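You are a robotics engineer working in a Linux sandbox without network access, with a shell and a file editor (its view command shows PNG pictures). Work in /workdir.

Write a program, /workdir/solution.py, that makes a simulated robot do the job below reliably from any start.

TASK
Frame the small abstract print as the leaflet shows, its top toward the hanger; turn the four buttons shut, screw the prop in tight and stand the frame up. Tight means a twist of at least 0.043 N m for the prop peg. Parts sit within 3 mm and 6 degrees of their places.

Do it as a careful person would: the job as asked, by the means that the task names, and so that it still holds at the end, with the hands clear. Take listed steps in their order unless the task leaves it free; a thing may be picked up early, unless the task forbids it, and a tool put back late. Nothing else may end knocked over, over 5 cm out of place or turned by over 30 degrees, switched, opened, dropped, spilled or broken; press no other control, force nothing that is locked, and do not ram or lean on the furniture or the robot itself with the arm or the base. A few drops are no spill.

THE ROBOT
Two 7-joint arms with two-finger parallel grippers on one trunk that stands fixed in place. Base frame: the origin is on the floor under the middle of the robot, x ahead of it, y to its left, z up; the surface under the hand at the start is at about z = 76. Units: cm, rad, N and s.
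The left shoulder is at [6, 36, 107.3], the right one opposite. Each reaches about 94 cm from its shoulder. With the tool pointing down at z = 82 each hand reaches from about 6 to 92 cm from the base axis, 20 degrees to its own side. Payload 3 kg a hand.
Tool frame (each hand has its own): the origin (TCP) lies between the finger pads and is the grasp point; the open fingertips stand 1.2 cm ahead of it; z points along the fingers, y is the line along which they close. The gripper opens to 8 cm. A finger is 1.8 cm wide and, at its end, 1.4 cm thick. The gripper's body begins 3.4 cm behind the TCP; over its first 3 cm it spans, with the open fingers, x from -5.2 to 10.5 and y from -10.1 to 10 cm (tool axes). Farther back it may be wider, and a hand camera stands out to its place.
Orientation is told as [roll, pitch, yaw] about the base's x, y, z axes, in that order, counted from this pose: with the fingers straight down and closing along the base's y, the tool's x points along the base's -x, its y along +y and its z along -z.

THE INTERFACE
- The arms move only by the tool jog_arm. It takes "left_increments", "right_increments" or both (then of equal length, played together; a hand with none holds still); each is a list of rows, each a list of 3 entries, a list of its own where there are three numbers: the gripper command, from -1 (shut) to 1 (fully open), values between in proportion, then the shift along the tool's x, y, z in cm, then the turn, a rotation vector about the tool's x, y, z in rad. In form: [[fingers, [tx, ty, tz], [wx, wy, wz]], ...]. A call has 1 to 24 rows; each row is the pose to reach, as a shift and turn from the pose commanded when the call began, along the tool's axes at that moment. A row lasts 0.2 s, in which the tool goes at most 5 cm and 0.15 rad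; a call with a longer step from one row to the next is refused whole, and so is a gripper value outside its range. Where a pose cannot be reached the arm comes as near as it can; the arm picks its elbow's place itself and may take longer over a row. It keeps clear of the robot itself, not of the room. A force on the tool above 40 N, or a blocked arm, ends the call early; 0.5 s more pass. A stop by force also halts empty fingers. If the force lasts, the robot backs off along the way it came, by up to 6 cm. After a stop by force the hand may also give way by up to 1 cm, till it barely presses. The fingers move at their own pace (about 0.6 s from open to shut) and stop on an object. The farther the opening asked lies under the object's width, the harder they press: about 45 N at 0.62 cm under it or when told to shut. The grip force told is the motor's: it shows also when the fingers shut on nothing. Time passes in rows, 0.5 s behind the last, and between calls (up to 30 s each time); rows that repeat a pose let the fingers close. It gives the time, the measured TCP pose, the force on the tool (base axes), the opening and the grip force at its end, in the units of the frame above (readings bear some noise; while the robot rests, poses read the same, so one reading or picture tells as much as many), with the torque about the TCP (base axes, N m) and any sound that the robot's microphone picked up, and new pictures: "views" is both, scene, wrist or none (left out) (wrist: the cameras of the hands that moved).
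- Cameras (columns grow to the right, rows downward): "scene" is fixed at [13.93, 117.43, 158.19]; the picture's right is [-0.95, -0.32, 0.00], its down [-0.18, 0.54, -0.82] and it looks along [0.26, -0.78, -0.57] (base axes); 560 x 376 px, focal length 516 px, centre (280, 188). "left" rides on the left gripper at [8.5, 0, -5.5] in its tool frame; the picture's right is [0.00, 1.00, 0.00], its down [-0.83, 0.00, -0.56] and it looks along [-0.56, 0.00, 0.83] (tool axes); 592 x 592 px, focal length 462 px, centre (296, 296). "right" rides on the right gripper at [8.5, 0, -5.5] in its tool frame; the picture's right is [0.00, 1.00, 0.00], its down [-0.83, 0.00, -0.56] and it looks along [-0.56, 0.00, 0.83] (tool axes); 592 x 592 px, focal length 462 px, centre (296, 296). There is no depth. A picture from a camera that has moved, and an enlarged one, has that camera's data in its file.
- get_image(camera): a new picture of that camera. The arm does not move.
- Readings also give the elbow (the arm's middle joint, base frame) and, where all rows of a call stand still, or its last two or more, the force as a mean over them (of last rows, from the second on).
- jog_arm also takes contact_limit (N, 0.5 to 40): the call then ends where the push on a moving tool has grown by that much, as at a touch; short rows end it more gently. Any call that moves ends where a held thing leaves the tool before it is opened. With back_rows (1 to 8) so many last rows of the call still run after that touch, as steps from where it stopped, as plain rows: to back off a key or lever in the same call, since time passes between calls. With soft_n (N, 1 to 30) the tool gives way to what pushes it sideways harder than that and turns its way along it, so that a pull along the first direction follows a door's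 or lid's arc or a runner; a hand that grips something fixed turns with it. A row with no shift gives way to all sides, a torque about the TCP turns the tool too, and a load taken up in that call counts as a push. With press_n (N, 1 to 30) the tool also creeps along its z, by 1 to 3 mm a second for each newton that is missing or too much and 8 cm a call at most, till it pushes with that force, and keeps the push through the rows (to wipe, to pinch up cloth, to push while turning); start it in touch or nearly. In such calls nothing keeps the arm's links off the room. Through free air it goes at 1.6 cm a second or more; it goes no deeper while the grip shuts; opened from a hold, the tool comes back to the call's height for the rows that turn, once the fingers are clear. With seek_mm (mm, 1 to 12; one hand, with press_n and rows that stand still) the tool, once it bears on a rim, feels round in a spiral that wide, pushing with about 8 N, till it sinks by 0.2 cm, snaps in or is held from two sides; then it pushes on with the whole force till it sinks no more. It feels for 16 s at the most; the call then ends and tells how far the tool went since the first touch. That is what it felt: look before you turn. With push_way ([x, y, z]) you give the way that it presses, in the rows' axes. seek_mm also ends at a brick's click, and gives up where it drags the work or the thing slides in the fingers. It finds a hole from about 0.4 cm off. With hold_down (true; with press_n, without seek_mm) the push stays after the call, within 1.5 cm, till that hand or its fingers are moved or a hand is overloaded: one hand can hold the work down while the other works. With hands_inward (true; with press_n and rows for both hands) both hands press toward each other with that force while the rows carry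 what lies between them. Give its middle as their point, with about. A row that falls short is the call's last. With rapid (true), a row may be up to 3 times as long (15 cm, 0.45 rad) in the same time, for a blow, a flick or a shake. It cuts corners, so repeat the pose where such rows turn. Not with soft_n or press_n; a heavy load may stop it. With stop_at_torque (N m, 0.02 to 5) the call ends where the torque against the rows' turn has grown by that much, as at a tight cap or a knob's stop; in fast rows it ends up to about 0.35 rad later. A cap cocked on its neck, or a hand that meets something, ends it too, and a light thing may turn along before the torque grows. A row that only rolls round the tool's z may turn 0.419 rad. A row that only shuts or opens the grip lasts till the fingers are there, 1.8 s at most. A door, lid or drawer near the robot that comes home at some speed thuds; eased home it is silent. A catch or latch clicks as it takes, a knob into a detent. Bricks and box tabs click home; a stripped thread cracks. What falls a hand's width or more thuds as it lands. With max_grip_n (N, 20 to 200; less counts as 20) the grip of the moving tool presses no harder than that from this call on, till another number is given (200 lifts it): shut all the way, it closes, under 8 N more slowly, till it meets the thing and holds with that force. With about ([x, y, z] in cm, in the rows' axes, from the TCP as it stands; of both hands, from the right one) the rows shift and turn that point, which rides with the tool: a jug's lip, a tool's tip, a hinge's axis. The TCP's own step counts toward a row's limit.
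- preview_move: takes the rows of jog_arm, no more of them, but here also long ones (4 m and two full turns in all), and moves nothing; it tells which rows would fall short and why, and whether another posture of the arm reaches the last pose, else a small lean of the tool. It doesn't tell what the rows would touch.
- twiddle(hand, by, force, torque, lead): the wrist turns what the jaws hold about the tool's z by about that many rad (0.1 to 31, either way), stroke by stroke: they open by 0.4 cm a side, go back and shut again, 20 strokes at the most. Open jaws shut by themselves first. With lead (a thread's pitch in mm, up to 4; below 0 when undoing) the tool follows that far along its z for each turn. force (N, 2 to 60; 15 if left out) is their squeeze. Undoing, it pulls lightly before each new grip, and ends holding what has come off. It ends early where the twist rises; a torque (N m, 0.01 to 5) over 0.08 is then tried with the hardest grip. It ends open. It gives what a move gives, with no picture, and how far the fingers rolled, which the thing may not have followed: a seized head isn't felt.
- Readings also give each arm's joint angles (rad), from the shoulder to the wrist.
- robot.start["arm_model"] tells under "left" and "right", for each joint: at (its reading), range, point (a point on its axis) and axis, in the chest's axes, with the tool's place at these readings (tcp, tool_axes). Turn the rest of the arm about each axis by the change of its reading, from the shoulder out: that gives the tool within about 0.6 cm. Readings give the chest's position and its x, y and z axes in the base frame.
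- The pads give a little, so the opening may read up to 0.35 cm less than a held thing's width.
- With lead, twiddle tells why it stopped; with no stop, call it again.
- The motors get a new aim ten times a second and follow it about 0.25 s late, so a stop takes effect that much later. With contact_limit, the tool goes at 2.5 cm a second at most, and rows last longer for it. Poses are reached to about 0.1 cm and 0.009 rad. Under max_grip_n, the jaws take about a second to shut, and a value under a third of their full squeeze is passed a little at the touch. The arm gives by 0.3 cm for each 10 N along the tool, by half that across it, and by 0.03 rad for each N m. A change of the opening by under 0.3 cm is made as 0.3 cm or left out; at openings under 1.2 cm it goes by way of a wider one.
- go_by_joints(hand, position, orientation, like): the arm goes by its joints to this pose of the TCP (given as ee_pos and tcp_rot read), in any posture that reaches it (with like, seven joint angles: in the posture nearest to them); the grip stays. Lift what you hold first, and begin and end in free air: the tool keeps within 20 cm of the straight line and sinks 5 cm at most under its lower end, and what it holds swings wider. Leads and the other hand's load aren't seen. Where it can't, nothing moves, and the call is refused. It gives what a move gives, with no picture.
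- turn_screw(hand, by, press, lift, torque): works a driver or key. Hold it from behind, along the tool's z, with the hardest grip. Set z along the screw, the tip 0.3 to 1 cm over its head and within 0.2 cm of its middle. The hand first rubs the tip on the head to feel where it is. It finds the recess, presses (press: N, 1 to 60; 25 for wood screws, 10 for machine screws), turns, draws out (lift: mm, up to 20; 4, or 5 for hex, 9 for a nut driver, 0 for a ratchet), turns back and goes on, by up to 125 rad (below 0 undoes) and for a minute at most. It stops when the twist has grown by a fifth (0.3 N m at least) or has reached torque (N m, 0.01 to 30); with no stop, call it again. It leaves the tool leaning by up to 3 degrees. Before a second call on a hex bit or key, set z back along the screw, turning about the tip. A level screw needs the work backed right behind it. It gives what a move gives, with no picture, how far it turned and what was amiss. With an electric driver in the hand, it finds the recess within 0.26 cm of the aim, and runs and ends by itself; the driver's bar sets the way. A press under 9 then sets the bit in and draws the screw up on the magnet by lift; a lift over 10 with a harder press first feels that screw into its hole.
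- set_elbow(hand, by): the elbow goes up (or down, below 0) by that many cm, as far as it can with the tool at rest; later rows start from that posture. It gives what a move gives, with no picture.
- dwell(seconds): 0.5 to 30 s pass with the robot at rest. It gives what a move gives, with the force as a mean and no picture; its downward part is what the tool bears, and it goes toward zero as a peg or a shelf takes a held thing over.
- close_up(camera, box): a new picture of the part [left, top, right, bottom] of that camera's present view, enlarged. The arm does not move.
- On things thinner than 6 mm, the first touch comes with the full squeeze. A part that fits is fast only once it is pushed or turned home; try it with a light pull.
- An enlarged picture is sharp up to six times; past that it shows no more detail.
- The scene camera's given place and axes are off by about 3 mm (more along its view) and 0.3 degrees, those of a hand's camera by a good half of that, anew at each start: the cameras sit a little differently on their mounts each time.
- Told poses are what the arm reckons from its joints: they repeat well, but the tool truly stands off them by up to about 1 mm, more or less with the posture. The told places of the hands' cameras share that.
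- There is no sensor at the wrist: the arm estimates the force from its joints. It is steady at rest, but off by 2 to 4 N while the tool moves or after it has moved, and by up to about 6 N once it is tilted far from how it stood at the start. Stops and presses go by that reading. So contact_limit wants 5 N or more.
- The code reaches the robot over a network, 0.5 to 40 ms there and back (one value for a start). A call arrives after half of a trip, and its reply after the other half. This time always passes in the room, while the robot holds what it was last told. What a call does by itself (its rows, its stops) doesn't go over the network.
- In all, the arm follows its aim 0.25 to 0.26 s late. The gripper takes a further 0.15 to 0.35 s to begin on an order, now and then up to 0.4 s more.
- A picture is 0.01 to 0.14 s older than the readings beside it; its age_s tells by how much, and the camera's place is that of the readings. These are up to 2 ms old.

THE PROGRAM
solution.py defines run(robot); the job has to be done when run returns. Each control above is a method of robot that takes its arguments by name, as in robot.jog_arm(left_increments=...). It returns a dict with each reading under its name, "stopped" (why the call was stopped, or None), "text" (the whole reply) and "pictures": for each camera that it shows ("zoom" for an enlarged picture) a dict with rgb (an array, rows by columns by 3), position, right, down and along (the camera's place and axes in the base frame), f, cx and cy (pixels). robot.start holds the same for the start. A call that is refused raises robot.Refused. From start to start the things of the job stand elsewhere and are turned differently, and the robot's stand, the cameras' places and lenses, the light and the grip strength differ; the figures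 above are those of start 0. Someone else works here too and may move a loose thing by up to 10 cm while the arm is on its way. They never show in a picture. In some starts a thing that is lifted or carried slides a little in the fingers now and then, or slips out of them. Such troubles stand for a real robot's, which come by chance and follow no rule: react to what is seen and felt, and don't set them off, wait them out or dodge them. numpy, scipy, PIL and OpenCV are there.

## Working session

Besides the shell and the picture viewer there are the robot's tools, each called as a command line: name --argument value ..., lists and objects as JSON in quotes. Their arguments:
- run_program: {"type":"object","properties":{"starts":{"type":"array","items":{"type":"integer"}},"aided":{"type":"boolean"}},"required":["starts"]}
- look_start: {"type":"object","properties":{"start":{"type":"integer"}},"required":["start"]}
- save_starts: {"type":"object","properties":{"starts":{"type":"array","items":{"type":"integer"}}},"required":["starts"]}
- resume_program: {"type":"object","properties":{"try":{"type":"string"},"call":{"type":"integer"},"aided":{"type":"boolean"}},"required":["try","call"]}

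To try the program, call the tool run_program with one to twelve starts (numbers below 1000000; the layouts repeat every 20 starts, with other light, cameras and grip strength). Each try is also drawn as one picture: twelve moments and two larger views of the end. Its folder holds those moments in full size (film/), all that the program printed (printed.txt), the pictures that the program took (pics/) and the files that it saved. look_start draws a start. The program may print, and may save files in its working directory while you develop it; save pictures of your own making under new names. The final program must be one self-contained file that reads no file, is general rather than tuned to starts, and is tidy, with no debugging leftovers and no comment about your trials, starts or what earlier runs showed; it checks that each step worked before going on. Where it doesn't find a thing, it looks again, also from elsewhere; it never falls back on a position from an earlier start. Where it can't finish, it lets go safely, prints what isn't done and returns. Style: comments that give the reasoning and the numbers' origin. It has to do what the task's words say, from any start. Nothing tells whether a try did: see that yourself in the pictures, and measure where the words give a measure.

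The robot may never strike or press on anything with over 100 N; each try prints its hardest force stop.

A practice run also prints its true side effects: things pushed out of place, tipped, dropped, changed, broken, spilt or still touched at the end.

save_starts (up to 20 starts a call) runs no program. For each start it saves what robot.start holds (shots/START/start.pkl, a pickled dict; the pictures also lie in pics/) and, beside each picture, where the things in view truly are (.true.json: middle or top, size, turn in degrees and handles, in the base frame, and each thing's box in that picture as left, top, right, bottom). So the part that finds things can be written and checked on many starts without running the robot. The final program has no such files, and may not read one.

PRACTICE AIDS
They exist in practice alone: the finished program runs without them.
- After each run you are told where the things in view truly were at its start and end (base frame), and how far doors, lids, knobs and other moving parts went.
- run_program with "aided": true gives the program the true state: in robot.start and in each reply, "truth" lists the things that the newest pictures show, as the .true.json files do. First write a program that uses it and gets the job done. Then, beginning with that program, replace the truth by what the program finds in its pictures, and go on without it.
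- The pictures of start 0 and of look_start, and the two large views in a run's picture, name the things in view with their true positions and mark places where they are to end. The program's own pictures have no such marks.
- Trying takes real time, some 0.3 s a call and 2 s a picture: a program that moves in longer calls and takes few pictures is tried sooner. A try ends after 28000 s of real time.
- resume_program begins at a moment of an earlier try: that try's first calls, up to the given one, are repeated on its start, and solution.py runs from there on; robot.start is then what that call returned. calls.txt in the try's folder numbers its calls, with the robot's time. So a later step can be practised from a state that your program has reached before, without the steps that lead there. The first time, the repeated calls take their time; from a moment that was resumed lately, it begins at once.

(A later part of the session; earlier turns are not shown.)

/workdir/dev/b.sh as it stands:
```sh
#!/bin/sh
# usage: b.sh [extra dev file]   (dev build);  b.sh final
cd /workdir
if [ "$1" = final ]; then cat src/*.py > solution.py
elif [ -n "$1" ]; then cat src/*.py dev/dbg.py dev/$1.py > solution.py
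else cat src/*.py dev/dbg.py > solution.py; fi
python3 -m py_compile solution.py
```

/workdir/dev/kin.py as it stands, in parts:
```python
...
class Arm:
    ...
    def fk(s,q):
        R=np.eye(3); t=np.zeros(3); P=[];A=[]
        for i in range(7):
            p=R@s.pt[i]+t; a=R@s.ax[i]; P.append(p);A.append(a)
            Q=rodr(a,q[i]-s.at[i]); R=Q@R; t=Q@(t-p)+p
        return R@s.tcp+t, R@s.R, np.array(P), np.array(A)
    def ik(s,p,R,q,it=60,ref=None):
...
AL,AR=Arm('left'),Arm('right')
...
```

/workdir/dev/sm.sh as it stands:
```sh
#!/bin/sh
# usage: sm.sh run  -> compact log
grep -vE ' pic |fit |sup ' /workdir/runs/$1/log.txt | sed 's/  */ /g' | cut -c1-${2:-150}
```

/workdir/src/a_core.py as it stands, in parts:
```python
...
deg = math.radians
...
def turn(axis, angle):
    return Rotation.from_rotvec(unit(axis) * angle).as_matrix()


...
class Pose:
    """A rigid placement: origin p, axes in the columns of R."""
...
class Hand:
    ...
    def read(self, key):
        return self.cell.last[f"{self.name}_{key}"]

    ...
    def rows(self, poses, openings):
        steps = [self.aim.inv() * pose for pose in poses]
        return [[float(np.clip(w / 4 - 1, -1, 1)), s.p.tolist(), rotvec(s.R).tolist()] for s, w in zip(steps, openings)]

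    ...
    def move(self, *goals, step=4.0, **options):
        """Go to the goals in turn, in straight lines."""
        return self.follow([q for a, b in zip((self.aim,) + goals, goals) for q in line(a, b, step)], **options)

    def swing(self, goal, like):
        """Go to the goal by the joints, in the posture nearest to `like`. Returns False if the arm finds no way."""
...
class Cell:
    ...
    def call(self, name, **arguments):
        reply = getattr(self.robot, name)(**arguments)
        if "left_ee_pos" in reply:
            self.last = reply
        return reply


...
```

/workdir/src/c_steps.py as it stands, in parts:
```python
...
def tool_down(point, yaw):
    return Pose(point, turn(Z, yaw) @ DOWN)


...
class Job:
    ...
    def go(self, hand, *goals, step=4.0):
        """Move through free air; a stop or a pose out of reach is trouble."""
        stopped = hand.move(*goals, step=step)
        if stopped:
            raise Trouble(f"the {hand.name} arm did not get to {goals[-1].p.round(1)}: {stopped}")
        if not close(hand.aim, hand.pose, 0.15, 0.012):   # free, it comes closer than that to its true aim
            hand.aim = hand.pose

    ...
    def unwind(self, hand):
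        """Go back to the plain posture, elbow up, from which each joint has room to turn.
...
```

resume_program --try "043_start39" --call 122

```text
start 39: the program ran to its end; ended at 235 s after 7 calls; force stops 0; side effects: fr print is still touched; picture: runs/046_start39/film.png
truly, at the start (base frame, cm): small photo frame middle [52.1, 3.8, 77.1], turned -84.0 degrees; small pane middle [37.2, 38.2, 78.7], turned -95.0 degrees; window mount middle [35.9, 22.3, 78.7], turned -95.0 degrees; small abstract print middle [36.5, -20.3, 78.7], turned -90.0 degrees; small backing board middle [36.6, -36.3, 79.2], turned 90.0 degrees; prop peg middle [49.2, -28.1, 80.7], turned -90.0 degrees; spray bottle trigger middle [52.4, 43.6, 98.5], turned to -0.0 degrees (shut 0.0, open 20.0); print board middle [39.0, -28.3, 77.6], turned -90.0 degrees; lower right turn button middle [48.9, -3.8, 78.6], turned to 0.0 degrees (shut 0.0, open 180.0); upper left turn button middle [55.9, 11.4, 78.6], turned to 0.0 degrees (shut 0.0, open 180.0); checked cloth middle [59.9, -38.2, 76.6], its own corners [[66.4, -42.8, 76.5], [68.1, -45.6, 76.3], [68.6, -45.0, 76.1], [60.2, -37.1, 77.0]], 26% lying open; spray bottle middle [53.0, 40.0, 89.5], turned -80.0 degrees; framing leaflet middle [75.0, 6.8, 88.4], turned -90.0 degrees; upper right turn button middle [59.3, -2.7, 78.6], turned to 0.0 degrees (shut 0.0, open 180.0); lower left turn button middle [45.4, 10.4, 78.6], turned to 0.0 degrees (shut 0.0, open 180.0); marker cap middle [62.5, 28.0, 76.9], turned -108.0 degrees
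truly, at the end (base frame, cm): small photo frame middle [48.6, 0.7, 77.1], turned 90.0 degrees; small pane middle [48.7, 0.7, 77.1], turned -90.0 degrees; window mount middle [48.7, 0.7, 77.4], turned -90.0 degrees; small abstract print middle [36.5, -21.7, 87.1], turned -89.0 degrees; small backing board middle [36.6, -36.3, 79.2], turned 90.0 degrees; prop peg middle [49.2, -28.1, 80.7], turned -90.0 degrees; upper left turn button middle [44.2, -6.5, 78.6], turned to 0.0 degrees (shut 0.0, open 180.0); print board middle [39.1, -28.3, 77.6], turned -90.0 degrees; lower left turn button middle [54.7, -6.4, 78.6], turned to 0.0 degrees (shut 0.0, open 180.0); upper right turn button middle [42.1, 7.9, 78.6], turned to 0.0 degrees (shut 0.0, open 180.0); lower right turn button middle [52.6, 8.0, 78.6], turned to 0.0 degrees (shut 0.0, open 180.0); checked cloth middle [59.9, -38.2, 76.6], its own corners [[66.4, -42.8, 76.5], [68.1, -45.6, 76.3], [68.6, -45.0, 76.1], [60.2, -37.1, 77.0]], 26% lying open; sand abstract print middle [70.6, -23.3, 76.0], its own corners [[56.4, -11.9, 76.0], [55.2, -32.9, 76.0], [84.8, -34.7, 76.0], [86.1, -13.7, 76.0]], 100% lying open; kitten print middle [70.8, -23.2, 76.1], its own corners [[56.6, -11.9, 76.1], [55.5, -32.9, 76.1], [85.1, -34.4, 76.1], [86.2, -13.5, 76.1]], 100% lying open; rust abstract print middle [71.1, -23.1, 76.1], its own corners [[56.7, -11.9, 76.1], [55.7, -32.9, 76.1], [85.4, -34.2, 76.1], [86.4, -13.2, 76.1]], 100% lying open; left table drawer middle [44.7, 14.0, 67.1], slid to 0.0 (shut 0.0, open 34.0)
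truly, parts that move: spray bottle trigger turns from 0 (shut) to 20 (open) degrees: -0 at the start, -0 to -0 on the way, -0 at the end; lower right turn button turns from 0 (shut) to 180 (open) degrees: 0 at the start, 0 to 0 on the way, 0 at the end; upper left turn button turns from 0 (shut) to 180 (open) degrees: 0 at the start, 0 to 0 on the way, 0 at the end; upper right turn button turns from 0 (shut) to 180 (open) degrees: 0 at the start, 0 to 0 on the way, 0 at the end; lower left turn button turns from 0 (shut) to 180 (open) degrees: 0 at the start, 0 to 0 on the way, 0 at the end; left table drawer slides from 0 (shut) to 340 (open) mm: 0 at the start, 0 to 0 on the way, 0 at the end
A {'stopped': None, 'left hand would fall short': 'row 5, 6, 7 (row 5: joint 5, 6 at its end (1 is at the shoulder); short by 5.2 cm and 1.588 rad; another posture of the arm reaches the last pose)'} left hand would fall short: row 5, 6, 7 (row 5: joint 5, 6 at its end (1 is at the shoulder); short by 5.2 cm and 1.588 rad; another posture of the arm reaches the last pose)
inplace  left hand would fall short: row 6, 7 (row 6: joint 6, 7 at its end (1 is at the shoulder); short by 1.1 cm and 0.262 rad; another posture of the arm reaches the last pose)
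rev {'stopped': None, 'every row is in reach': ''} every row is in reach
rev0  every row is in reach
steep  every row is in reach
steepfar  every row is in reach
steepleft  every row is in reach
```

resume_program --try "043_start52" --call 123

```text
start 52: the program ran to its end; ended at 231 s after 7 calls; force stops 0; side effects: fr print is still touched; picture: runs/047_start52/film.png
truly, at the start (base frame, cm): small photo frame middle [37.4, 17.0, 77.1], turned 89.0 degrees; small pane middle [32.2, 51.1, 78.7], turned -90.0 degrees; window mount middle [32.1, 35.1, 78.7], turned -90.0 degrees; small abstract print middle [31.0, -4.3, 78.7], turned -92.0 degrees; small backing board middle [30.4, -20.3, 79.2], turned 88.0 degrees; prop peg middle [43.5, -12.8, 80.7], turned -92.0 degrees; spray bottle middle [48.0, 55.0, 89.5], turned -80.0 degrees; lower left turn button middle [43.3, 9.7, 78.6], turned to 0.0 degrees (shut 0.0, open 180.0); pane board middle [32.1, 43.1, 77.3], turned -90.0 degrees; sand abstract print middle [65.6, -8.3, 76.0], its own corners [[51.5, 3.1, 76.0], [50.2, -17.9, 76.0], [79.8, -19.7, 76.0], [81.1, 1.3, 76.0]], 100% lying open; kitten print middle [65.9, -8.2, 76.1], its own corners [[51.6, 3.1, 76.1], [50.5, -17.9, 76.1], [80.1, -19.4, 76.1], [81.2, 1.5, 76.1]], 100% lying open; rust abstract print middle [66.1, -8.1, 76.1], its own corners [[51.7, 3.1, 76.1], [50.7, -17.9, 76.1], [80.4, -19.2, 76.1], [81.4, 1.8, 76.1]], 100% lying open; dry-wipe marker middle [52.6, 44.6, 76.9], turned -108.0 degrees; lower right turn button middle [41.5, 24.1, 78.6], turned to 0.0 degrees (shut 0.0, open 180.0); upper right turn button middle [31.0, 24.2, 78.6], turned to 0.0 degrees (shut 0.0, open 180.0); upper left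 turn button middle [32.8, 9.8, 78.6], turned to 0.0 degrees (shut 0.0, open 180.0)
truly, at the end (base frame, cm): small photo frame middle [44.2, 15.1, 77.1], turned 89.0 degrees; window mount middle [44.2, 15.1, 77.4], turned -91.0 degrees; small abstract print middle [31.0, -5.7, 87.0], turned -92.0 degrees; small backing board middle [30.4, -20.3, 79.2], turned 88.0 degrees; print board middle [33.2, -12.4, 77.6], turned -92.0 degrees; checked cloth middle [54.9, -23.2, 76.6], its own corners [[61.4, -27.8, 76.5], [63.1, -30.6, 76.3], [63.6, -30.0, 76.1], [55.2, -22.1, 77.0]], 26% lying open; left table drawer middle [39.7, 29.0, 67.1], slid to 0.0 (shut 0.0, open 34.0); sand abstract print middle [65.6, -8.3, 76.0], its own corners [[51.5, 3.1, 76.0], [50.2, -17.9, 76.0], [79.8, -19.7, 76.0], [81.1, 1.3, 76.0]], 100% lying open; kitten print middle [65.9, -8.2, 76.1], its own corners [[51.6, 3.1, 76.1], [50.5, -17.9, 76.1], [80.1, -19.4, 76.1], [81.2, 1.5, 76.1]], 100% lying open; rust abstract print middle [66.1, -8.1, 76.1], its own corners [[51.7, 3.1, 76.1], [50.7, -17.9, 76.1], [80.4, -19.2, 76.1], [81.4, 1.8, 76.1]], 100% lying open
truly, parts that move: lower left turn button turns from 0 (shut) to 180 (open) degrees: 0 at the start, 0 to 0 on the way, 0 at the end; lower right turn button turns from 0 (shut) to 180 (open) degrees: 0 at the start, 0 to 0 on the way, 0 at the end; upper right turn button turns from 0 (shut) to 180 (open) degrees: 0 at the start, 0 to 0 on the way, 0 at the end; upper left turn button turns from 0 (shut) to 180 (open) degrees: 0 at the start, 0 to 0 on the way, 0 at the end; left table drawer slides from 0 (shut) to 340 (open) mm: 0 at the start, 0 to 0 on the way, 0 at the end
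A {'stopped': None, 'left hand would fall short': 'row 4, 5, 6 (row 4: joint 5, 6 at its end (1 is at the shoulder); short by 2.8 cm and 0.175 rad; another posture of the arm reaches the last pose)'} left hand would fall short: row 4, 5, 6 (row 4: joint 5, 6 at its end (1 is at the shoulder); short by 2.8 cm and 0.175 rad; another posture of the arm reaches the last pose)
inplace  left hand would fall short: row 6, 7 (row 6: joint 2, 7 at its end (1 is at the shoulder); short by 6.4 cm and 1.623 rad; another posture of the arm reaches the last pose)
rev {'stopped': None, 'left hand would fall short': 'row 3, 4, 5 (row 3: joint 2, 7 at its end (1 is at the shoulder); short by 5.8 cm and 1.204 rad; another posture of the arm reaches the last pose)'} left hand would fall short: row 3, 4, 5 (row 3: joint 2, 7 at its end (1 is at the shoulder); short by 5.8 cm and 1.204 rad; another posture of the arm reaches the last pose)
rev0  left hand would fall short: row 2, 3, 4 (row 2: joint 2, 7 at its end (1 is at the shoulder); short by 5.7 cm and 1.204 rad; another posture of the arm reaches the last pose)
steep  left hand would fall short: row 3, 4, 5 (row 3: joint 2, 7 at its end (1 is at the shoulder); short by 5.7 cm and 1.204 rad; another posture of the arm reaches the last pose)
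steepfar  left hand would fall short: row 3, 4, 5 (row 3: joint 2, 7 at its end (1 is at the shoulder); short by 5.5 cm and 1.257 rad; another posture of the arm reaches the last pose)
steepleft  left hand would fall short: row 3, 4, 5 (row 3: joint 2, 7 at its end (1 is at the shoulder); short by 2.9 cm and 1.309 rad; another posture of the arm reaches the last pose)
```

```bash
cd /workdir; cat > dev/d32.py <<'E'


def run(robot):
    import itertools
    j=Job(robot); h=j.left; h.asked=0
    a=h.aim; over = turn(a.R[:, 2], math.pi) @ a.R
    fy=0.7 if a.p[1]<-10 else 15.1; fx=46 if a.p[1]<-10 else 42
    hov=Pose([fx,fy+4.2,92],over); low=Pose([fx,fy+4.2,84],over)
    # via 1: same roll, steepened, somewhere; via 2: quarter; via 3: half
    for st in (-20,0,25,48):
        out=[]
        for z in (95,102):
          for x in (0,8):
            for y in (0,20,40):
              R0=turn(X,deg(st))@a.R
              p=np.array([a.p[0]+x,a.p[1]+y,z]); e=np.array([max(p[0],42),max(p[1],fy+4),101])
              path=[Pose(p,R0),Pose((p+e)/2,turn(R0[:,2],-math.pi/2)@R0),Pose(e,turn(R0[:,2],math.pi)@R0)]
              poses=path+[hov,low]
              r=robot.preview_move(left_increments=h.rows(poses,[0]*len(poses)))
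              t=r['text']; out.append('OK' if 'every row' in t else t[t.index('(row')+5:t.index(' at its') if ' at its' in t else 60].replace(' joint ','').replace(', ',''))
        print(st,out)
    print(h.read('joint angles'),h.read('elbow'))
    for by in (10,-20):
        r=j.cell.call('set_elbow',hand='left',by=by); print(by,h.read('joint angles'),h.read('elbow'))
    print(robot.start['arm_model']['left']['range'] if 'arm_model' in robot.start else '')
E
dev/b.sh d32; python3 - <<'E'
exec(open('/workdir/dev/kin.py').read()); print(AL.rg)
E
```

```text
[[-2.86234  2.86234]
 [-1.72788  1.72788]
 [-2.86234  2.86234]
 [ 0.10472  3.03687]
 [-2.86234  2.86234]
 [-0.57596  3.12414]
 [-3.64774  2.07694]]
```

resume_program --try "043_start52" --call 123

```text
start 52: the program ran to its end; ended at 236 s after 50 calls; force stops 0; side effects: fr print is still touched; picture: runs/048_start52/film.png
truly, at the start (base frame, cm): small photo frame middle [37.4, 17.0, 77.1], turned 89.0 degrees; small pane middle [32.2, 51.1, 78.7], turned -90.0 degrees; window mount middle [32.1, 35.1, 78.7], turned -90.0 degrees; small abstract print middle [31.0, -4.3, 78.7], turned -92.0 degrees; small backing board middle [30.4, -20.3, 79.2], turned 88.0 degrees; prop peg middle [43.5, -12.8, 80.7], turned -92.0 degrees; spray bottle middle [48.0, 55.0, 89.5], turned -80.0 degrees; lower left turn button middle [43.3, 9.7, 78.6], turned to 0.0 degrees (shut 0.0, open 180.0); pane board middle [32.1, 43.1, 77.3], turned -90.0 degrees; sand abstract print middle [65.6, -8.3, 76.0], its own corners [[51.5, 3.1, 76.0], [50.2, -17.9, 76.0], [79.8, -19.7, 76.0], [81.1, 1.3, 76.0]], 100% lying open; kitten print middle [65.9, -8.2, 76.1], its own corners [[51.6,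 3.1, 76.1], [50.5, -17.9, 76.1], [80.1, -19.4, 76.1], [81.2, 1.5, 76.1]], 100% lying open; rust abstract print middle [66.1, -8.1, 76.1], its own corners [[51.7, 3.1, 76.1], [50.7, -17.9, 76.1], [80.4, -19.2, 76.1], [81.4, 1.8, 76.1]], 100% lying open; dry-wipe marker middle [52.6, 44.6, 76.9], turned -108.0 degrees; lower right turn button middle [41.5, 24.1, 78.6], turned to 0.0 degrees (shut 0.0, open 180.0); upper right turn button middle [31.0, 24.2, 78.6], turned to 0.0 degrees (shut 0.0, open 180.0); upper left turn button middle [32.8, 9.8, 78.6], turned to 0.0 degrees (shut 0.0, open 180.0)
truly, at the end (base frame, cm): small photo frame middle [44.2, 15.1, 77.1], turned 89.0 degrees; window mount middle [44.2, 15.1, 77.4], turned -91.0 degrees; small abstract print middle [30.9, -5.7, 87.0], turned -92.0 degrees; small backing board middle [30.4, -20.3, 79.2], turned 88.0 degrees; print board middle [33.2, -12.4, 77.6], turned -92.0 degrees; checked cloth middle [54.9, -23.2, 76.6], its own corners [[61.4, -27.8, 76.5], [63.1, -30.6, 76.3], [63.6, -30.0, 76.1], [55.2, -22.1, 77.0]], 26% lying open; left table drawer middle [39.7, 29.0, 67.1], slid to 0.0 (shut 0.0, open 34.0); sand abstract print middle [65.6, -8.3, 76.0], its own corners [[51.5, 3.1, 76.0], [50.2, -17.9, 76.0], [79.8, -19.7, 76.0], [81.1, 1.3, 76.0]], 100% lying open; kitten print middle [65.9, -8.2, 76.1], its own corners [[51.6, 3.1, 76.1], [50.5, -17.9, 76.1], [80.1, -19.4, 76.1], [81.2, 1.5, 76.1]], 100% lying open; rust abstract print middle [66.1, -8.1, 76.1], its own corners [[51.7, 3.1, 76.1], [50.7, -17.9, 76.1], [80.4, -19.2, 76.1], [81.4, 1.8, 76.1]], 100% lying open
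truly, parts that move: lower left turn button turns from 0 (shut) to 180 (open) degrees: 0 at the start, 0 to 0 on the way, 0 at the end; lower right turn button turns from 0 (shut) to 180 (open) degrees: 0 at the start, 0 to 0 on the way, 0 at the end; upper right turn button turns from 0 (shut) to 180 (open) degrees: 0 at the start, 0 to 0 on the way, 0 at the end; upper left turn button turns from 0 (shut) to 180 (open) degrees: 0 at the start, 0 to 0 on the way, 0 at the end; left table drawer slides from 0 (shut) to 340 (open) mm: 0 at the start, 0 to 0 on the way, 0 at the end
-20 ['3:67', '3:56', '1:56', '4:27', '2:56', '1:56', '3:67', '2:56', '1:56', '4:27', '1:56', '1:56']
0 ['3:27', '2:56', '1:56', '3:27', '2:56', '1:56', '3:27', '1:56', '1:56', '3:27', '1:56', '1:56']
25 ['3:27', '2:56', '1:56', '3:27', '1:56', '1:56', '3:27', '1:56', '1:56', '3:27', '1:56', '1:56']
48 ['3:27', '1:56', '1:56', '3:27', '3:27', '1:56', '3:27', '1:56', '1:56', '3:27', '3:27', '1:56']
[2.316, -1.007, -1.88, 2.623, -2.035, 0.119, -1.009] [30.8, 51.29, 122.09]
10 [2.454, -0.801, -1.874, 2.482, -2.573, -0.065, -0.271] [29.89, 45.4, 127.51]
-20 [2.14, -1.491, -1.841, 2.71, -1.934, 0.557, -1.377] [29.8, 58.39, 107.7]
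[[-2.86234, 2.86234], [-1.72788, 1.72788], [-2.86234, 2.86234], [0.10472, 3.03687], [-2.86234, 2.86234], [-0.57596, 3.12414], [-3.64774, 2.07694]]
```

```bash
cd /workdir; cat > dev/k32.py <<'E'
exec(open('/workdir/dev/kin.py').read())
exec(open('/workdir/src/a_core.py').read()); exec(open('/workdir/src/b_vision.py').read())
np.set_printoptions(precision=1,suppress=True,linewidth=200)
def Rp(pitch):
    z=-Y*math.cos(deg(pitch))-Z*math.sin(deg(pitch)); return np.array([X,np.cross(z,X),z]).T
rng=np.random.default_rng(0)
for name,p in (('12',[29.8,1.3,79.3]),('13',[30.2,-7,79.3]),('19',[35,-14.7,79.3]),('5',[44.5,8,79.3]),('near-left',[30,10,79.3]),('0',[44.8,-1,79.3])):
  for pitch,d in ((57,[0,0,0]),(42,[0,-2.1,7])):
    sols=[]
    for k in range(60):
        q0=np.array([rng.uniform(-2,1),rng.uniform(0,1.3),rng.uniform(-.5,2),2.4,rng.uniform(-2.5,2.5),rng.uniform(-.5,1),rng.uniform(-3.4,0)])
        q,e=AL.ik(np.array(p)+d,Rp(pitch),q0)
        if e<0.1 and q[1]>0 and AL.fk(q)[2][3][2]>100: sols.append(np.r_[q,AL.fk(q)[2][3][1:]])
    sols.sort(key=lambda s:s[4])
    print(name,pitch); last=None
    for s in sols:
        if last is None or np.abs(s[:7]-last[:7]).max()>0.45: print('   ',s); last=s
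E
python3 dev/k32.py
```

```text
12 57
    [ -0.2   0.7   0.9   2.4  -2.9   0.    0.2  35.2 127.8]
    [ -0.4   0.8   0.9   2.4  -2.5   0.1  -0.4  39.5 125.4]
    [ -0.6   1.    1.    2.5  -2.2   0.3  -0.9  46.6 120.1]
    [ -0.9   1.5   1.1   2.6  -2.1   0.7  -1.3  56.1 106.7]
    [  0.4   0.5   0.2   2.7  -0.8  -0.6  -1.8  25.4 130.9]
    [  0.    0.6   0.6   2.8  -0.3  -0.5  -2.3  30.5 130. ]
    [ -0.2   0.7   0.9   2.8   0.1  -0.5  -2.7  33.8 128.3]
    [ -0.3   0.9   1.1   2.8   0.6  -0.5  -3.2  36.8 124.9]
    [  1.1   0.3  -0.1   2.6   2.1   0.4   2.1  21.3 135.3]
    [  0.6   0.3   0.4   2.5   2.2   0.3   1.9  24.1 134.9]
    [  2.4   1.   -1.3   2.7   2.2   1.2  -3.6  11.3 121.5]
    [ -0.1   0.6   0.9   2.4   2.9   0.    0.9  31.5 130.2]
12 42
    [ -0.7   1.1   1.1   2.5  -2.4   0.1  -0.7  49.8 119.2]
    [ -0.9   1.4   1.2   2.6  -2.2   0.4  -1.1  55.9 109.8]
    [ -0.3   0.6   0.9   2.8  -0.6  -0.6  -2.2  36.5 129.8]
    [ -0.5   0.8   1.2   2.9  -0.1  -0.5  -2.7  41.3 126.6]
    [ -0.6   1.    1.3   2.9   0.4  -0.5  -3.1  44.1 122.7]
    [ -0.5   0.8   1.3   2.5   2.9   0.    0.7  41.  128.6]
13 57
    [ -0.1   0.8   0.8   2.3  -2.3   0.1  -0.4  32.5 124.5]
    [ -0.7   1.6   1.2   2.4  -2.1   0.8  -1.2  49.2 101.9]
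    [ -0.3   1.    1.    2.3  -2.1   0.2  -0.7  37.3 120.9]
    [ -0.6   1.6   1.2   2.4  -2.1   0.8  -1.2  48.7 103.5]
    [ -0.3   1.    1.    2.3  -2.1   0.3  -0.8  38.5 119.8]
    [  0.9   0.6  -0.1   2.5  -1.   -0.6  -1.3  17.7 129.3]
    [  0.5   0.6   0.3   2.6  -0.6  -0.4  -1.8  22.7 129.6]
    [  0.2   0.7   0.7   2.6  -0.   -0.4  -2.4  26.1 128.5]
    [  0.    0.8   1.    2.6   0.6  -0.4  -3.1  28.7 125.6]
    [  2.2   0.8  -1.1   2.4   2.1   0.8  -3.6  11.4 126.8]
    [  0.8   0.4   0.3   2.3   2.1   0.2   2.1  19.6 132.7]
    [  0.4   0.6   0.7   2.2   2.5  -0.    1.5  23.2 130.2]
    [  0.3   0.6   0.7   2.2   2.9  -0.    1.1  24.6 128.8]
13 42
    [ -0.3   0.9   1.1   2.3  -2.9   0.1   0.2  36.3 124.8]
    [ -0.5   1.1   1.1   2.4  -2.4   0.2  -0.6  42.3 118.2]
    [ -0.7   1.6   1.2   2.5  -2.2   0.6  -1.1  49.5 104.2]
    [  0.1   0.6   0.7   2.6  -0.6  -0.6  -1.9  27.9 129.8]
    [ -0.1   0.8   1.    2.7  -0.2  -0.5  -2.4  32.3 127.3]
    [ -0.3   1.    1.3   2.6   0.5  -0.6  -3.1  36.  121.7]
    [  2.4   0.9  -1.3   2.6   2.3   1.1  -3.6  13.1 125.6]
    [ -0.1   0.7   1.1   2.3   2.8   0.1   1.1  31.9 129.7]
19 57
    [  0.4   0.8   0.4   1.9  -2.4  -0.2  -0.   20.9 124.1]
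    [ -0.4   1.7   1.3   2.2  -2.    0.9  -1.3  42.2 100. ]
    [  0.4   0.8   0.4   2.   -2.   -0.2  -0.5  21.7 124.5]
    [ -0.2   1.2   1.1   2.1  -1.8   0.4  -1.1  36.1 113.7]
    [  0.3   0.8   0.5   2.1  -1.7  -0.1  -0.9  24.8 123.8]
    [  1.    0.7  -0.2   2.   -1.4  -0.5  -0.8  14.6 125.5]
    [  0.5   0.7   0.3   2.1  -1.3  -0.3  -1.1  20.8 125.7]
    [  0.4   0.7   0.4   2.2  -0.9  -0.2  -1.5  22.  126.1]
    [  0.4   0.7   0.5   2.3  -0.4  -0.2  -2.   22.6 126.5]
    [  0.3   0.7   0.7   2.3   0.1  -0.2  -2.5  22.8 126.4]
    [  0.3   0.8   0.8   2.3   0.7  -0.2  -3.1  22.7 126. ]
    [  0.3   0.8   0.9   2.1   1.3  -0.3  -3.6  22.4 124.9]
    [  0.4   0.8   0.8   2.    1.9  -0.2   2.1  20.8 125.3]
    [  0.4   0.8   0.7   1.8   2.4  -0.2   1.5  20.5 124.3]
    [  0.4   0.8   0.6   1.8   2.9  -0.2   1.   20.3 123.9]
19 42
    [ -0.    0.9   0.9   1.9  -2.6  -0.1  -0.1  29.8 122.2]
    [ -0.1   1.1   1.    2.   -2.2   0.1  -0.6  33.4 119.2]
    [ -0.5   1.7   1.3   2.2  -2.1   0.6  -1.3  42.9 100.3]
    [ -0.2   1.2   1.1   2.1  -2.1   0.2  -0.8  36.3 115.8]
    [  0.5   0.6   0.3   2.2  -1.   -0.5  -1.4  21.5 127.7]
    [  0.2   0.7   0.7   2.3  -0.7  -0.4  -1.8  25.7 126.7]
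    [  0.1   0.8   0.9   2.4  -0.2  -0.4  -2.3  27.8 125.6]
    [ -0.    0.9   1.1   2.4   0.2  -0.4  -2.8  29.2 124.1]
    [ -0.1   1.    1.2   2.3   0.7  -0.4  -3.3  30.2 121.7]
    [  0.4   0.6   0.8   2.1   2.1   0.1   2.   23.  130.7]
    [  2.1   0.8  -1.1   2.2   2.2   0.9  -3.6  10.7 127. ]
    [  2.4   1.7  -1.4   2.3   2.6   1.5  -3.1   9.2 101.2]
    [  0.1   0.8   1.    1.9   2.8  -0.1   1.   26.6 125.3]
5 57
    [ -0.2   0.8   0.6   2.1  -2.6  -0.3  -0.4  38.2 125.1]
    [ -0.1   0.7   0.3   2.2  -2.   -0.4  -0.9  35.1 126.5]
    [ -1.    1.4   1.1   2.4  -1.6   0.6  -1.8  59.2 109. ]
    [ -0.7   0.9   0.9   2.5  -1.2   0.1  -2.   48.9 122.8]
    [ -0.6   0.8   0.8   2.5  -0.8  -0.   -2.3  45.3 125.8]
    [ -0.6   0.7   0.9   2.6  -0.3  -0.1  -2.7  43.7 127.2]
    [ -0.5   0.7   1.    2.6   0.2  -0.1  -3.1  42.4 128. ]
    [ -0.5   0.7   1.    2.5   0.7  -0.   -3.5  40.3 129. ]
    [ -0.5   1.    1.1   2.1   2.2  -0.4   1.1  42.7 122. ]
    [ -0.4   0.9   0.9   2.    2.7  -0.3   0.6  40.8 123.3]
5 42
    [ -0.6   0.9   1.    2.1  -2.9  -0.3  -0.2  46.5 122.4]
    [ -0.5   0.8   0.8   2.2  -2.3  -0.4  -0.8  44.3 124.7]
    [ -0.2   0.7   0.5   2.3  -1.8  -0.6  -1.1  38.3 127.7]
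    [ -1.1   1.4   1.2   2.5  -1.5   0.4  -2.   60.6 108.4]
    [ -0.9   1.1   1.1   2.5  -1.    0.1  -2.2  55.  119.5]
    [ -0.9   1.    1.1   2.6  -0.5  -0.   -2.6  52.7 122.8]
    [ -0.9   0.9   1.2   2.6  -0.   -0.   -3.   51.3 124.6]
    [ -0.8   0.9   1.3   2.6   0.6  -0.   -3.5  49.5 126.4]
    [ -0.7   1.2   1.4   2.2   2.2  -0.4   1.1  50.2 117.9]
    [ -0.7   1.    1.2   2.1   2.9  -0.3   0.4  47.9 120.9]
near-left 57
    [ -0.6   0.7   0.9   2.5  -2.8  -0.   -0.2  44.8 127.2]
    [ -0.7   0.8   0.9   2.6  -2.4   0.1  -0.8  49.5 124.6]
    [ -1.    1.1   1.    2.7  -2.1   0.4  -1.3  58.2 117.2]
    [  0.    0.5   0.3   2.9  -0.8  -0.6  -2.1  32.8 131.3]
    [ -0.4   0.6   0.7   3.   -0.4  -0.5  -2.5  39.1 130.2]
    [ -0.6   0.7   1.    3.    0.1  -0.4  -2.9  42.5 128.5]
    [ -0.7   0.9   1.2   2.9   0.7  -0.5  -3.5  46.5 124.2]
    [ -0.2   0.4   1.    2.7   2.2   0.2   1.6  33.3 134.9]
    [ -0.5   0.6   1.    2.5   2.9  -0.    0.6  40.3 130. ]
near-left 42
    [ -0.9   0.9   1.2   2.6  -2.9  -0.1  -0.2  52.8 124.1]
    [ -1.    1.    1.1   2.7  -2.4   0.   -0.9  56.1 121.2]
    [ -1.2   1.3   1.1   2.8  -2.    0.3  -1.5  62.8 112.8]
    [ -0.5   0.5   0.7   2.9  -1.   -0.6  -2.   41.6 131.3]
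    [ -0.9   0.8   1.1   3.   -0.4  -0.4  -2.7  50.4 127.5]
    [ -1.    1.    1.4   3.    0.4  -0.4  -3.3  53.8 123.7]
    [ -1.6   0.1   2.3   2.8   2.    0.6   2.   33.3 139.3]
    [ -0.9   0.8   1.4   2.6   2.6  -0.    0.8  49.7 127.9]
0 57
    [  0.2   0.8   0.3   2.   -2.1  -0.4  -0.6  28.6 125. ]
    [ -0.8   1.7   1.2   2.3  -1.8   0.8  -1.7  54.1 101.3]
    [ -0.6   1.1   1.    2.3  -1.5   0.3  -1.6  46.8 116.7]
    [ -0.3   0.8   0.8   2.3  -1.   -0.   -1.9  39.2 123.7]
    [ -0.2   0.8   0.8   2.4  -0.4  -0.1  -2.4  36.7 125.9]
    [ -0.2   0.7   0.8   2.4   0.1  -0.1  -2.8  35.6 126.7]
    [ -0.2   0.7   0.9   2.4   0.6  -0.1  -3.2  34.1 127.5]
    [ -0.1   0.7   0.8   2.3   1.1  -0.   -3.6  31.4 128.8]
    [ -0.3   1.2   1.3   2.    1.7  -0.6   1.6  38.9 115.7]
    [ -0.1   0.9   0.8   1.9   2.9  -0.3   0.7  32.8 122.4]
0 42
    [ -0.3   0.9   0.9   1.9  -2.8  -0.3  -0.1  39.3 121.9]
    [ -0.3   0.9   0.8   2.   -2.2  -0.3  -0.6  38.4 123.2]
    [ -0.1   0.7   0.5   2.1  -1.7  -0.5  -1.   34.  126. ]
    [ -0.9   1.7   1.3   2.3  -1.7   0.6  -1.7  54.9 100.9]
    [  0.1   0.7   0.3   2.1  -1.6  -0.6  -1.1  31.1 126.9]
    [ -0.7   1.2   1.1   2.3  -1.5   0.2  -1.7  49.8 115. ]
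    [ -0.6   1.    1.    2.4  -1.   -0.1  -2.   45.1 121.5]
    [ -0.5   0.9   1.1   2.5  -0.3  -0.1  -2.6  43.8 123.5]
    [ -0.5   0.9   1.2   2.5   0.3  -0.1  -3.1  43.1 124.3]
    [ -0.5   0.9   1.3   2.4   0.8  -0.1  -3.6  41.7 125.4]
    [ -0.4   1.    1.1   1.9   2.8  -0.3   0.6  40.2 120.9]
```

```bash
cd /workdir; cat > dev/k33.py <<'E'
exec(open('/workdir/dev/kin.py').read())
exec(open('/workdir/src/a_core.py').read()); exec(open('/workdir/src/b_vision.py').read())
np.set_printoptions(precision=2,suppress=True,linewidth=200)
def Rp(pitch):
    z=-Y*math.cos(deg(pitch))-Z*math.sin(deg(pitch)); return np.array([X,np.cross(z,X),z]).T
AL.rg[5,0]=-2; AL.rg[3,1]=3.5; AL.rg[4]=[-0.01,0.01]
for pitch,d in ((57,[0,0,0]),(57,[0,1.6,2.5]),(57,[0,1.6,10.5]),(42,[0,-2.1,7]),(57,[0,-4.5,9])):
  print('pitch',pitch,d)
  for y in (-15,-7,1,8):
    row=[]
    for x in (28,30,33,36,40):
        q,e=AL.ik(np.array([x,y,79.3])+d,Rp(pitch),[0,0.7,0.8,2.6,0,-0.3,-2.6]); row.append('%.2f/%.2f%s'%(q[5],q[3],'!' if e>0.2 else ''))
    print('  ',y,row)
E
python3 dev/k33.py
```

```text
pitch 57 [0, 0, 0]
   -15 ['-0.34/2.43', '-0.31/2.40', '-0.26/2.35', '-0.20/2.30', '-0.12/2.22']
   -7 ['-0.44/2.64', '-0.40/2.61', '-0.33/2.56', '-0.27/2.51', '-0.18/2.42']
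   1 ['-0.50/2.83', '-0.45/2.80', '-0.37/2.74', '-0.30/2.68', '-0.20/2.59']
   8 ['-0.51/2.98', '-0.45/2.94', '-0.36/2.88', '-0.28/2.81', '-0.18/2.71']
pitch 57 [0, 1.6, 2.5]
   -15 ['-0.32/2.50', '-0.28/2.47', '-0.23/2.42', '-0.18/2.37', '-0.10/2.28']
   -7 ['-0.40/2.72', '-0.36/2.68', '-0.29/2.63', '-0.23/2.57', '-0.15/2.48']
   1 ['-0.44/2.90', '-0.39/2.87', '-0.31/2.81', '-0.24/2.74', '-0.15/2.65']
   8 ['-0.42/3.04', '-0.36/3.00', '-0.28/2.94', '-0.20/2.86', '-0.11/2.76']
pitch 57 [0, 1.6, 10.5]
   -15 ['-0.14/2.56', '-0.11/2.53', '-0.07/2.47', '-0.02/2.42', '0.05/2.33']
   -7 ['-0.18/2.78', '-0.15/2.74', '-0.10/2.68', '-0.05/2.62', '0.02/2.53']
   1 ['-0.17/2.97', '-0.13/2.93', '-0.08/2.87', '-0.03/2.80', '0.04/2.70']
   8 ['-0.08/3.12', '-0.05/3.07', '-0.00/3.00', '0.05/2.92', '0.11/2.81']
pitch 42 [0, -2.1, 7]
   -15 ['-0.51/2.48', '-0.47/2.45', '-0.40/2.41', '-0.34/2.35', '-0.25/2.27']
   -7 ['-0.56/2.70', '-0.51/2.67', '-0.44/2.62', '-0.36/2.56', '-0.26/2.48']
   1 ['-0.56/2.90', '-0.50/2.86', '-0.41/2.81', '-0.33/2.74', '-0.23/2.65']
   8 ['-0.48/3.05', '-0.41/3.01', '-0.32/2.94', '-0.24/2.87', '-0.14/2.77']
pitch 57 [0, -4.5, 9]
   -15 ['-0.11/2.37', '-0.09/2.34', '-0.04/2.29', '-0.00/2.23', '0.06/2.15']
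   -7 ['-0.19/2.61', '-0.16/2.57', '-0.11/2.52', '-0.06/2.46', '0.01/2.38']
   1 ['-0.23/2.82', '-0.20/2.78', '-0.14/2.72', '-0.09/2.66', '-0.01/2.57']
   8 ['-0.22/2.99', '-0.18/2.94', '-0.12/2.88', '-0.06/2.81', '0.01/2.71']
```

```bash
cd /workdir; cat > dev/d33.py <<'E'


def run(robot):
    j=Job(robot); h=j.left; h.asked=3
    def Rp(pitch,s=1):
        z=-Y*math.cos(deg(pitch))-Z*math.sin(deg(pitch)); return np.array([X*s,np.cross(z,X*s),z]).T
    def pv(poses):
        t=robot.preview_move(left_increments=h.rows(poses,[0]*len(poses)))['text']
        return 'OK' if 'every row' in t else t[t.index('(row')+5:t.index(' at its') if ' at its' in t else 80].replace(' joint ','').replace(', ','')
    for x,y in ((29.8,1.3),(28,1),(30,8),(30,-7),(28,-12),(35,-14.7),(35,1),(35,8),(40,-16),(40,6)):
        j.unwind(h)
        p=np.array([x,y,79.3]); top=Pose(p+[0,1.6,10.5],Rp(57))
        j.go(h,tool_down(p+Z*18,-math.pi/2))
        ok=h.swing(top,[-0.2,0.7,0.9,2.6,0,-0.1,-2.6])
        pinch=[Pose(p+[0,1.6,2.5],Rp(57)),Pose(p,Rp(57)),Pose(p+[0,-0.5,4.4],Rp(48)),Pose(p+[0,-2.1,7],Rp(42)),Pose(p+[0,-2.1,12],Rp(42))]
        fy=y+14; fx=x+12
        tail=[Pose([fx,fy+4.2,92],Rp(42,-1)),Pose([fx,fy+4.2,84],Rp(42,-1)),Pose([fx,fy+8,82],Rp(70,-1))]
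        up=np.array([x,y-2.1,100])
        rev=[tool_down(up,-math.pi/2),tool_down([40,fy+4,101],0)]
        steep=[tool_down(up,-math.pi+0.01)]+rev
        print(x,y,ok,np.round(h.read('joint angles'),1),pv(pinch),pv(pinch+rev+tail),pv(pinch+steep+tail))
        if not ok: continue
        h.move(tool_down(p+Z*18,-math.pi/2))
E
dev/b.sh d33
```

```text
(no output)
```

resume_program --try "043_start52" --call 115

```text
start 52: the program ran to its end; ended at 353 s after 79 calls; force stops 0; side effects: none; picture: runs/049_start52/film.png
truly, at the start (base frame, cm): small photo frame middle [37.4, 17.0, 77.1], turned 89.0 degrees; small pane middle [32.2, 51.1, 78.7], turned -90.0 degrees; window mount middle [32.1, 35.1, 78.7], turned -90.0 degrees; small abstract print middle [31.0, -4.3, 78.7], turned -92.0 degrees; small backing board middle [30.4, -20.3, 79.2], turned 88.0 degrees; prop peg middle [43.5, -12.8, 80.7], turned -92.0 degrees; spray bottle middle [48.0, 55.0, 89.5], turned -80.0 degrees; lower left turn button middle [43.3, 9.7, 78.6], turned to 0.0 degrees (shut 0.0, open 180.0); pane board middle [32.1, 43.1, 77.3], turned -90.0 degrees; sand abstract print middle [65.6, -8.3, 76.0], its own corners [[51.5, 3.1, 76.0], [50.2, -17.9, 76.0], [79.8, -19.7, 76.0], [81.1, 1.3, 76.0]], 100% lying open; kitten print middle [65.9, -8.2, 76.1], its own corners [[51.6, 3.1, 76.1], [50.5, -17.9, 76.1], [80.1, -19.4, 76.1], [81.2, 1.5, 76.1]], 100% lying open; rust abstract print middle [66.1, -8.1, 76.1], its own corners [[51.7, 3.1, 76.1], [50.7, -17.9, 76.1], [80.4, -19.2, 76.1], [81.4, 1.8, 76.1]], 100% lying open; dry-wipe marker middle [52.6, 44.6, 76.9], turned -108.0 degrees; lower right turn button middle [41.5, 24.1, 78.6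], turned to 0.0 degrees (shut 0.0, open 180.0); upper right turn button middle [31.0, 24.2, 78.6], turned to 0.0 degrees (shut 0.0, open 180.0); upper left turn button middle [32.8, 9.8, 78.6], turned to 0.0 degrees (shut 0.0, open 180.0)
truly, at the end (base frame, cm): small photo frame middle [44.2, 15.1, 77.1], turned 89.0 degrees; small pane middle [44.1, 15.0, 77.1], turned -91.0 degrees; window mount middle [44.2, 15.1, 77.4], turned -91.0 degrees; small abstract print middle [31.0, -4.3, 78.7], turned -92.0 degrees; small backing board middle [30.4, -20.3, 79.2], turned 88.0 degrees; upper left turn button middle [39.6, 8.0, 78.6], turned to 0.0 degrees (shut 0.0, open 180.0); lower left turn button middle [50.1, 7.8, 78.6], turned to 0.0 degrees (shut 0.0, open 180.0); upper right turn button middle [37.8, 22.4, 78.6], turned to 0.0 degrees (shut 0.0, open 180.0); lower right turn button middle [48.3, 22.3, 78.6], turned to 0.0 degrees (shut 0.0, open 180.0); print board middle [33.2, -12.4, 77.6], turned -92.0 degrees; framing leaflet middle [70.0, 21.8, 88.4], turned -90.0 degrees; sand abstract print middle [65.6, -8.3, 76.0], its own corners [[51.5, 3.1, 76.0], [50.2, -17.9, 76.0], [79.8, -19.7, 76.0], [81.1, 1.3, 76.0]], 100% lying open; kitten print middle [65.9, -8.2, 76.1], its own corners [[51.6, 3.1, 76.1], [50.5, -17.9, 76.1], [80.1, -19.4, 76.1], [81.2, 1.5, 76.1]], 100% lying open; rust abstract print middle [66.1, -8.1, 76.1], its own corners [[51.7, 3.1, 76.1], [50.7, -17.9, 76.1], [80.4, -19.2, 76.1], [81.4, 1.8, 76.1]], 100% lying open; left table drawer middle [39.7, 29.0, 67.1], slid to 0.0 (shut 0.0, open 34.0); checked cloth middle [54.9, -23.2, 76.6], its own corners [[61.4, -27.8, 76.5], [63.1, -30.6, 76.3], [63.6, -30.0, 76.1], [55.2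, -22.1, 77.0]], 26% lying open
truly, parts that move: lower left turn button turns from 0 (shut) to 180 (open) degrees: 0 at the start, 0 to 0 on the way, 0 at the end; lower right turn button turns from 0 (shut) to 180 (open) degrees: 0 at the start, 0 to 0 on the way, 0 at the end; upper right turn button turns from 0 (shut) to 180 (open) degrees: 0 at the start, 0 to 0 on the way, 0 at the end; upper left turn button turns from 0 (shut) to 180 (open) degrees: 0 at the start, 0 to 0 on the way, 0 at the end; left table drawer slides from 0 (shut) to 340 (open) mm: 0 at the start, 0 to 0 on the way, 0 at the end; right table drawer slides from 0 (shut) to 340 (open) mm: 0 at the start, 0 to 0 on the way, 0 at the end
29.8 1.3 True [-0.9  0.4  1.5  2.9 -0.4 -0.1 -2.2] OK OK OK
28 1 True [-0.9  0.4  1.6  3.  -0.3 -0.2 -2.2] OK OK OK
30 8 False [ 0.4 -0.4  0.5  2.8  0.3  0.8 -0.9] OK OK OK
30 -7 True [-0.4  0.4  1.3  2.7 -0.1 -0.1 -2.2] OK OK OK
28 -12 True [-0.1  0.4  1.1  2.6  0.1 -0.2 -2.3] OK OK OK
35 -14.7 True [ 0.   0.5  1.   2.4  0.  -0.  -2.3] OK OK OK
35 1 True [-0.9  0.5  1.5  2.8 -0.2 -0.  -2.4] OK 8:56 9:56
35 8 True [-1.2  0.6  1.5  2.9 -0.6  0.1 -2.3] OK 8:56 9:56
40 -16 True [ 0.   0.5  0.9  2.3 -0.   0.1 -2.3] OK OK OK
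40 6 True [-1.   0.6  1.5  2.8 -0.2  0.1 -2.6] OK 8:56 9:56
```

```bash
cd /workdir; for s in 57 49 47 51 58 50; do echo $s; dev/sm.sh 043_start$s 190 | grep -v ' T ' | grep -E 'turn_over|hover<lay_in' | sed -E 's/F \[[^]]*\]//'; done
```

```text
57
75 l jog hover<lay_in [44.52 5.31 91.62]  w 0.24 q [0.5, 0.1, 0.0, 2.5, 1.5, 0.7, -0.8] 
127 l jog turn_over<put_print [ 30.48 -12.32 106.13]  w 0.24 q [-0.8, 0.6, 1.7, 2.5, -0.8, 0.1, -1.7] 
128 l go_ turn_over<put_print [ 40.03 11.58 106. ]  w 0.24 q [-0.0, -0.5, 0.4, 2.7, 1.2, 1.1, -0.4] 
131 l jog hover<lay_in [46.06 4.87 92.2 ]  w 0.24 q [0.0, 0.1, 0.5, 2.5, 1.5, 0.7, -0.7] 
49
72 l jog hover<lay_in [78.26 9.17 91.58]  w 0.2 q [-0.2, 0.9, 0.5, 1.4, 0.5, 0.9, -0.2] 
124 l jog turn_over<put_print [ 65.24 -10.19 105.96]  w 0.2 q [-0.4, 1.1, 1.4, 1.7, -0.6, 0.6, -2.3] 
125 l go_ turn_over<put_print [ 65.25 15.41 105.97]  w 0.17 q [-1.0, 0.5, 1.3, 2.0, 0.4, 0.8, -0.0] 
128 l jog hover<lay_in [79.36 8.76 92.23]  w 0.17 q [-0.3, 1.1, 0.8, 1.3, 0.2, 0.8, 0.0] 
47
72 l jog hover<lay_in [58.18 9.26 91.63]  w 0.27 q [0.1, 0.3, 0.2, 2.2, 1.2, 0.8, -0.6] 
126 l jog turn_over<put_print [ 44.45 -9.53 106.05]  w 0.23 q [-0.7, 0.9, 1.6, 2.3, -0.7, 0.3, -2.0] 
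127 l go_ turn_over<put_print [ 44.5 15.59 105.99]  w 0.23 q [-0.1, -0.4, 0.3, 2.6, 1.1, 1.1, -0.5] 
130 l jog hover<lay_in [59.66 8.94 92.26]  w 0.23 q [-0.0, 0.4, 0.4, 2.1, 1.1, 0.7, -0.6] 
51
72 l jog hover<lay_in [54.3 2.8 91.57]  w 0.24 q [0.3, 0.3, 0.2, 2.2, 1.4, 0.7, -0.7] 
124 l jog turn_over<put_print [ 40.11 -18.25 105.93]  w 0.2 q [-0.4, 0.9, 1.4, 2.2, -0.9, 0.3, -1.7] 
125 l go_ turn_over<put_print [ 40.11 8.85 105.93]  w 0.2 q [-0.0, -0.5, 0.5, 2.7, 1.3, 1.0, -0.4] 
128 l jog hover<lay_in [55.5 2.31 92.18]  w 0.2 q [-0.0, 0.3, 0.5, 2.2, 1.2, 0.6, -0.6] 
58
72 l jog hover<lay_in [53.26 13.98 91.55]  w 0.27 q [0.2, 0.2, 0.1, 2.4, 1.3, 0.8, -0.8] 
122 l jog turn_over<put_print [ 39.69 -7.84 106.02]  w 0.23 q [-0.9, 0.7, 1.7, 2.5, -0.5, 0.1, -2.0] 
123 l jog turn_over<put_print [ 45.01 2.09 106.03]  w 0.23 q [-1.2, 0.9, 1.7, 2.5, -0.6, 0.4, -2.2] 
124 l go_ turn_over<put_print [ 44.98 32.22 105.98]  w 0.23 q [-0.7, -0.4, 0.4, 2.5, 0.9, 1.4, -0.7] 
127 l jog hover<lay_in [54.6 13.44 92.17]  w 0.23 q [-0.4, 0.2, 0.7, 2.3, 1.1, 0.7, -0.7] 
50
72 l jog hover<lay_in [63.83 4.97 91.53]  w 0.24 q [0.0, 0.5, 0.4, 1.9, 1.0, 0.7, -0.5] 
122 l jog turn_over<put_print [ 50.29 -15.87 106.04]  w 0.24 q [-0.5, 1.0, 1.4, 2.0, -0.8, 0.4, -1.9] 
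123 l go_ turn_over<put_print [ 50.27 11.02 106.04]  w 0.24 q [-0.2, -0.2, 0.5, 2.4, 1.2, 1.0, -0.4] 
126 l jog hover<lay_in [64.63 4.23 92.19]  w 0.24 q [-0.1, 0.5, 0.5, 1.9, 0.9, 0.7, -0.4] 
```

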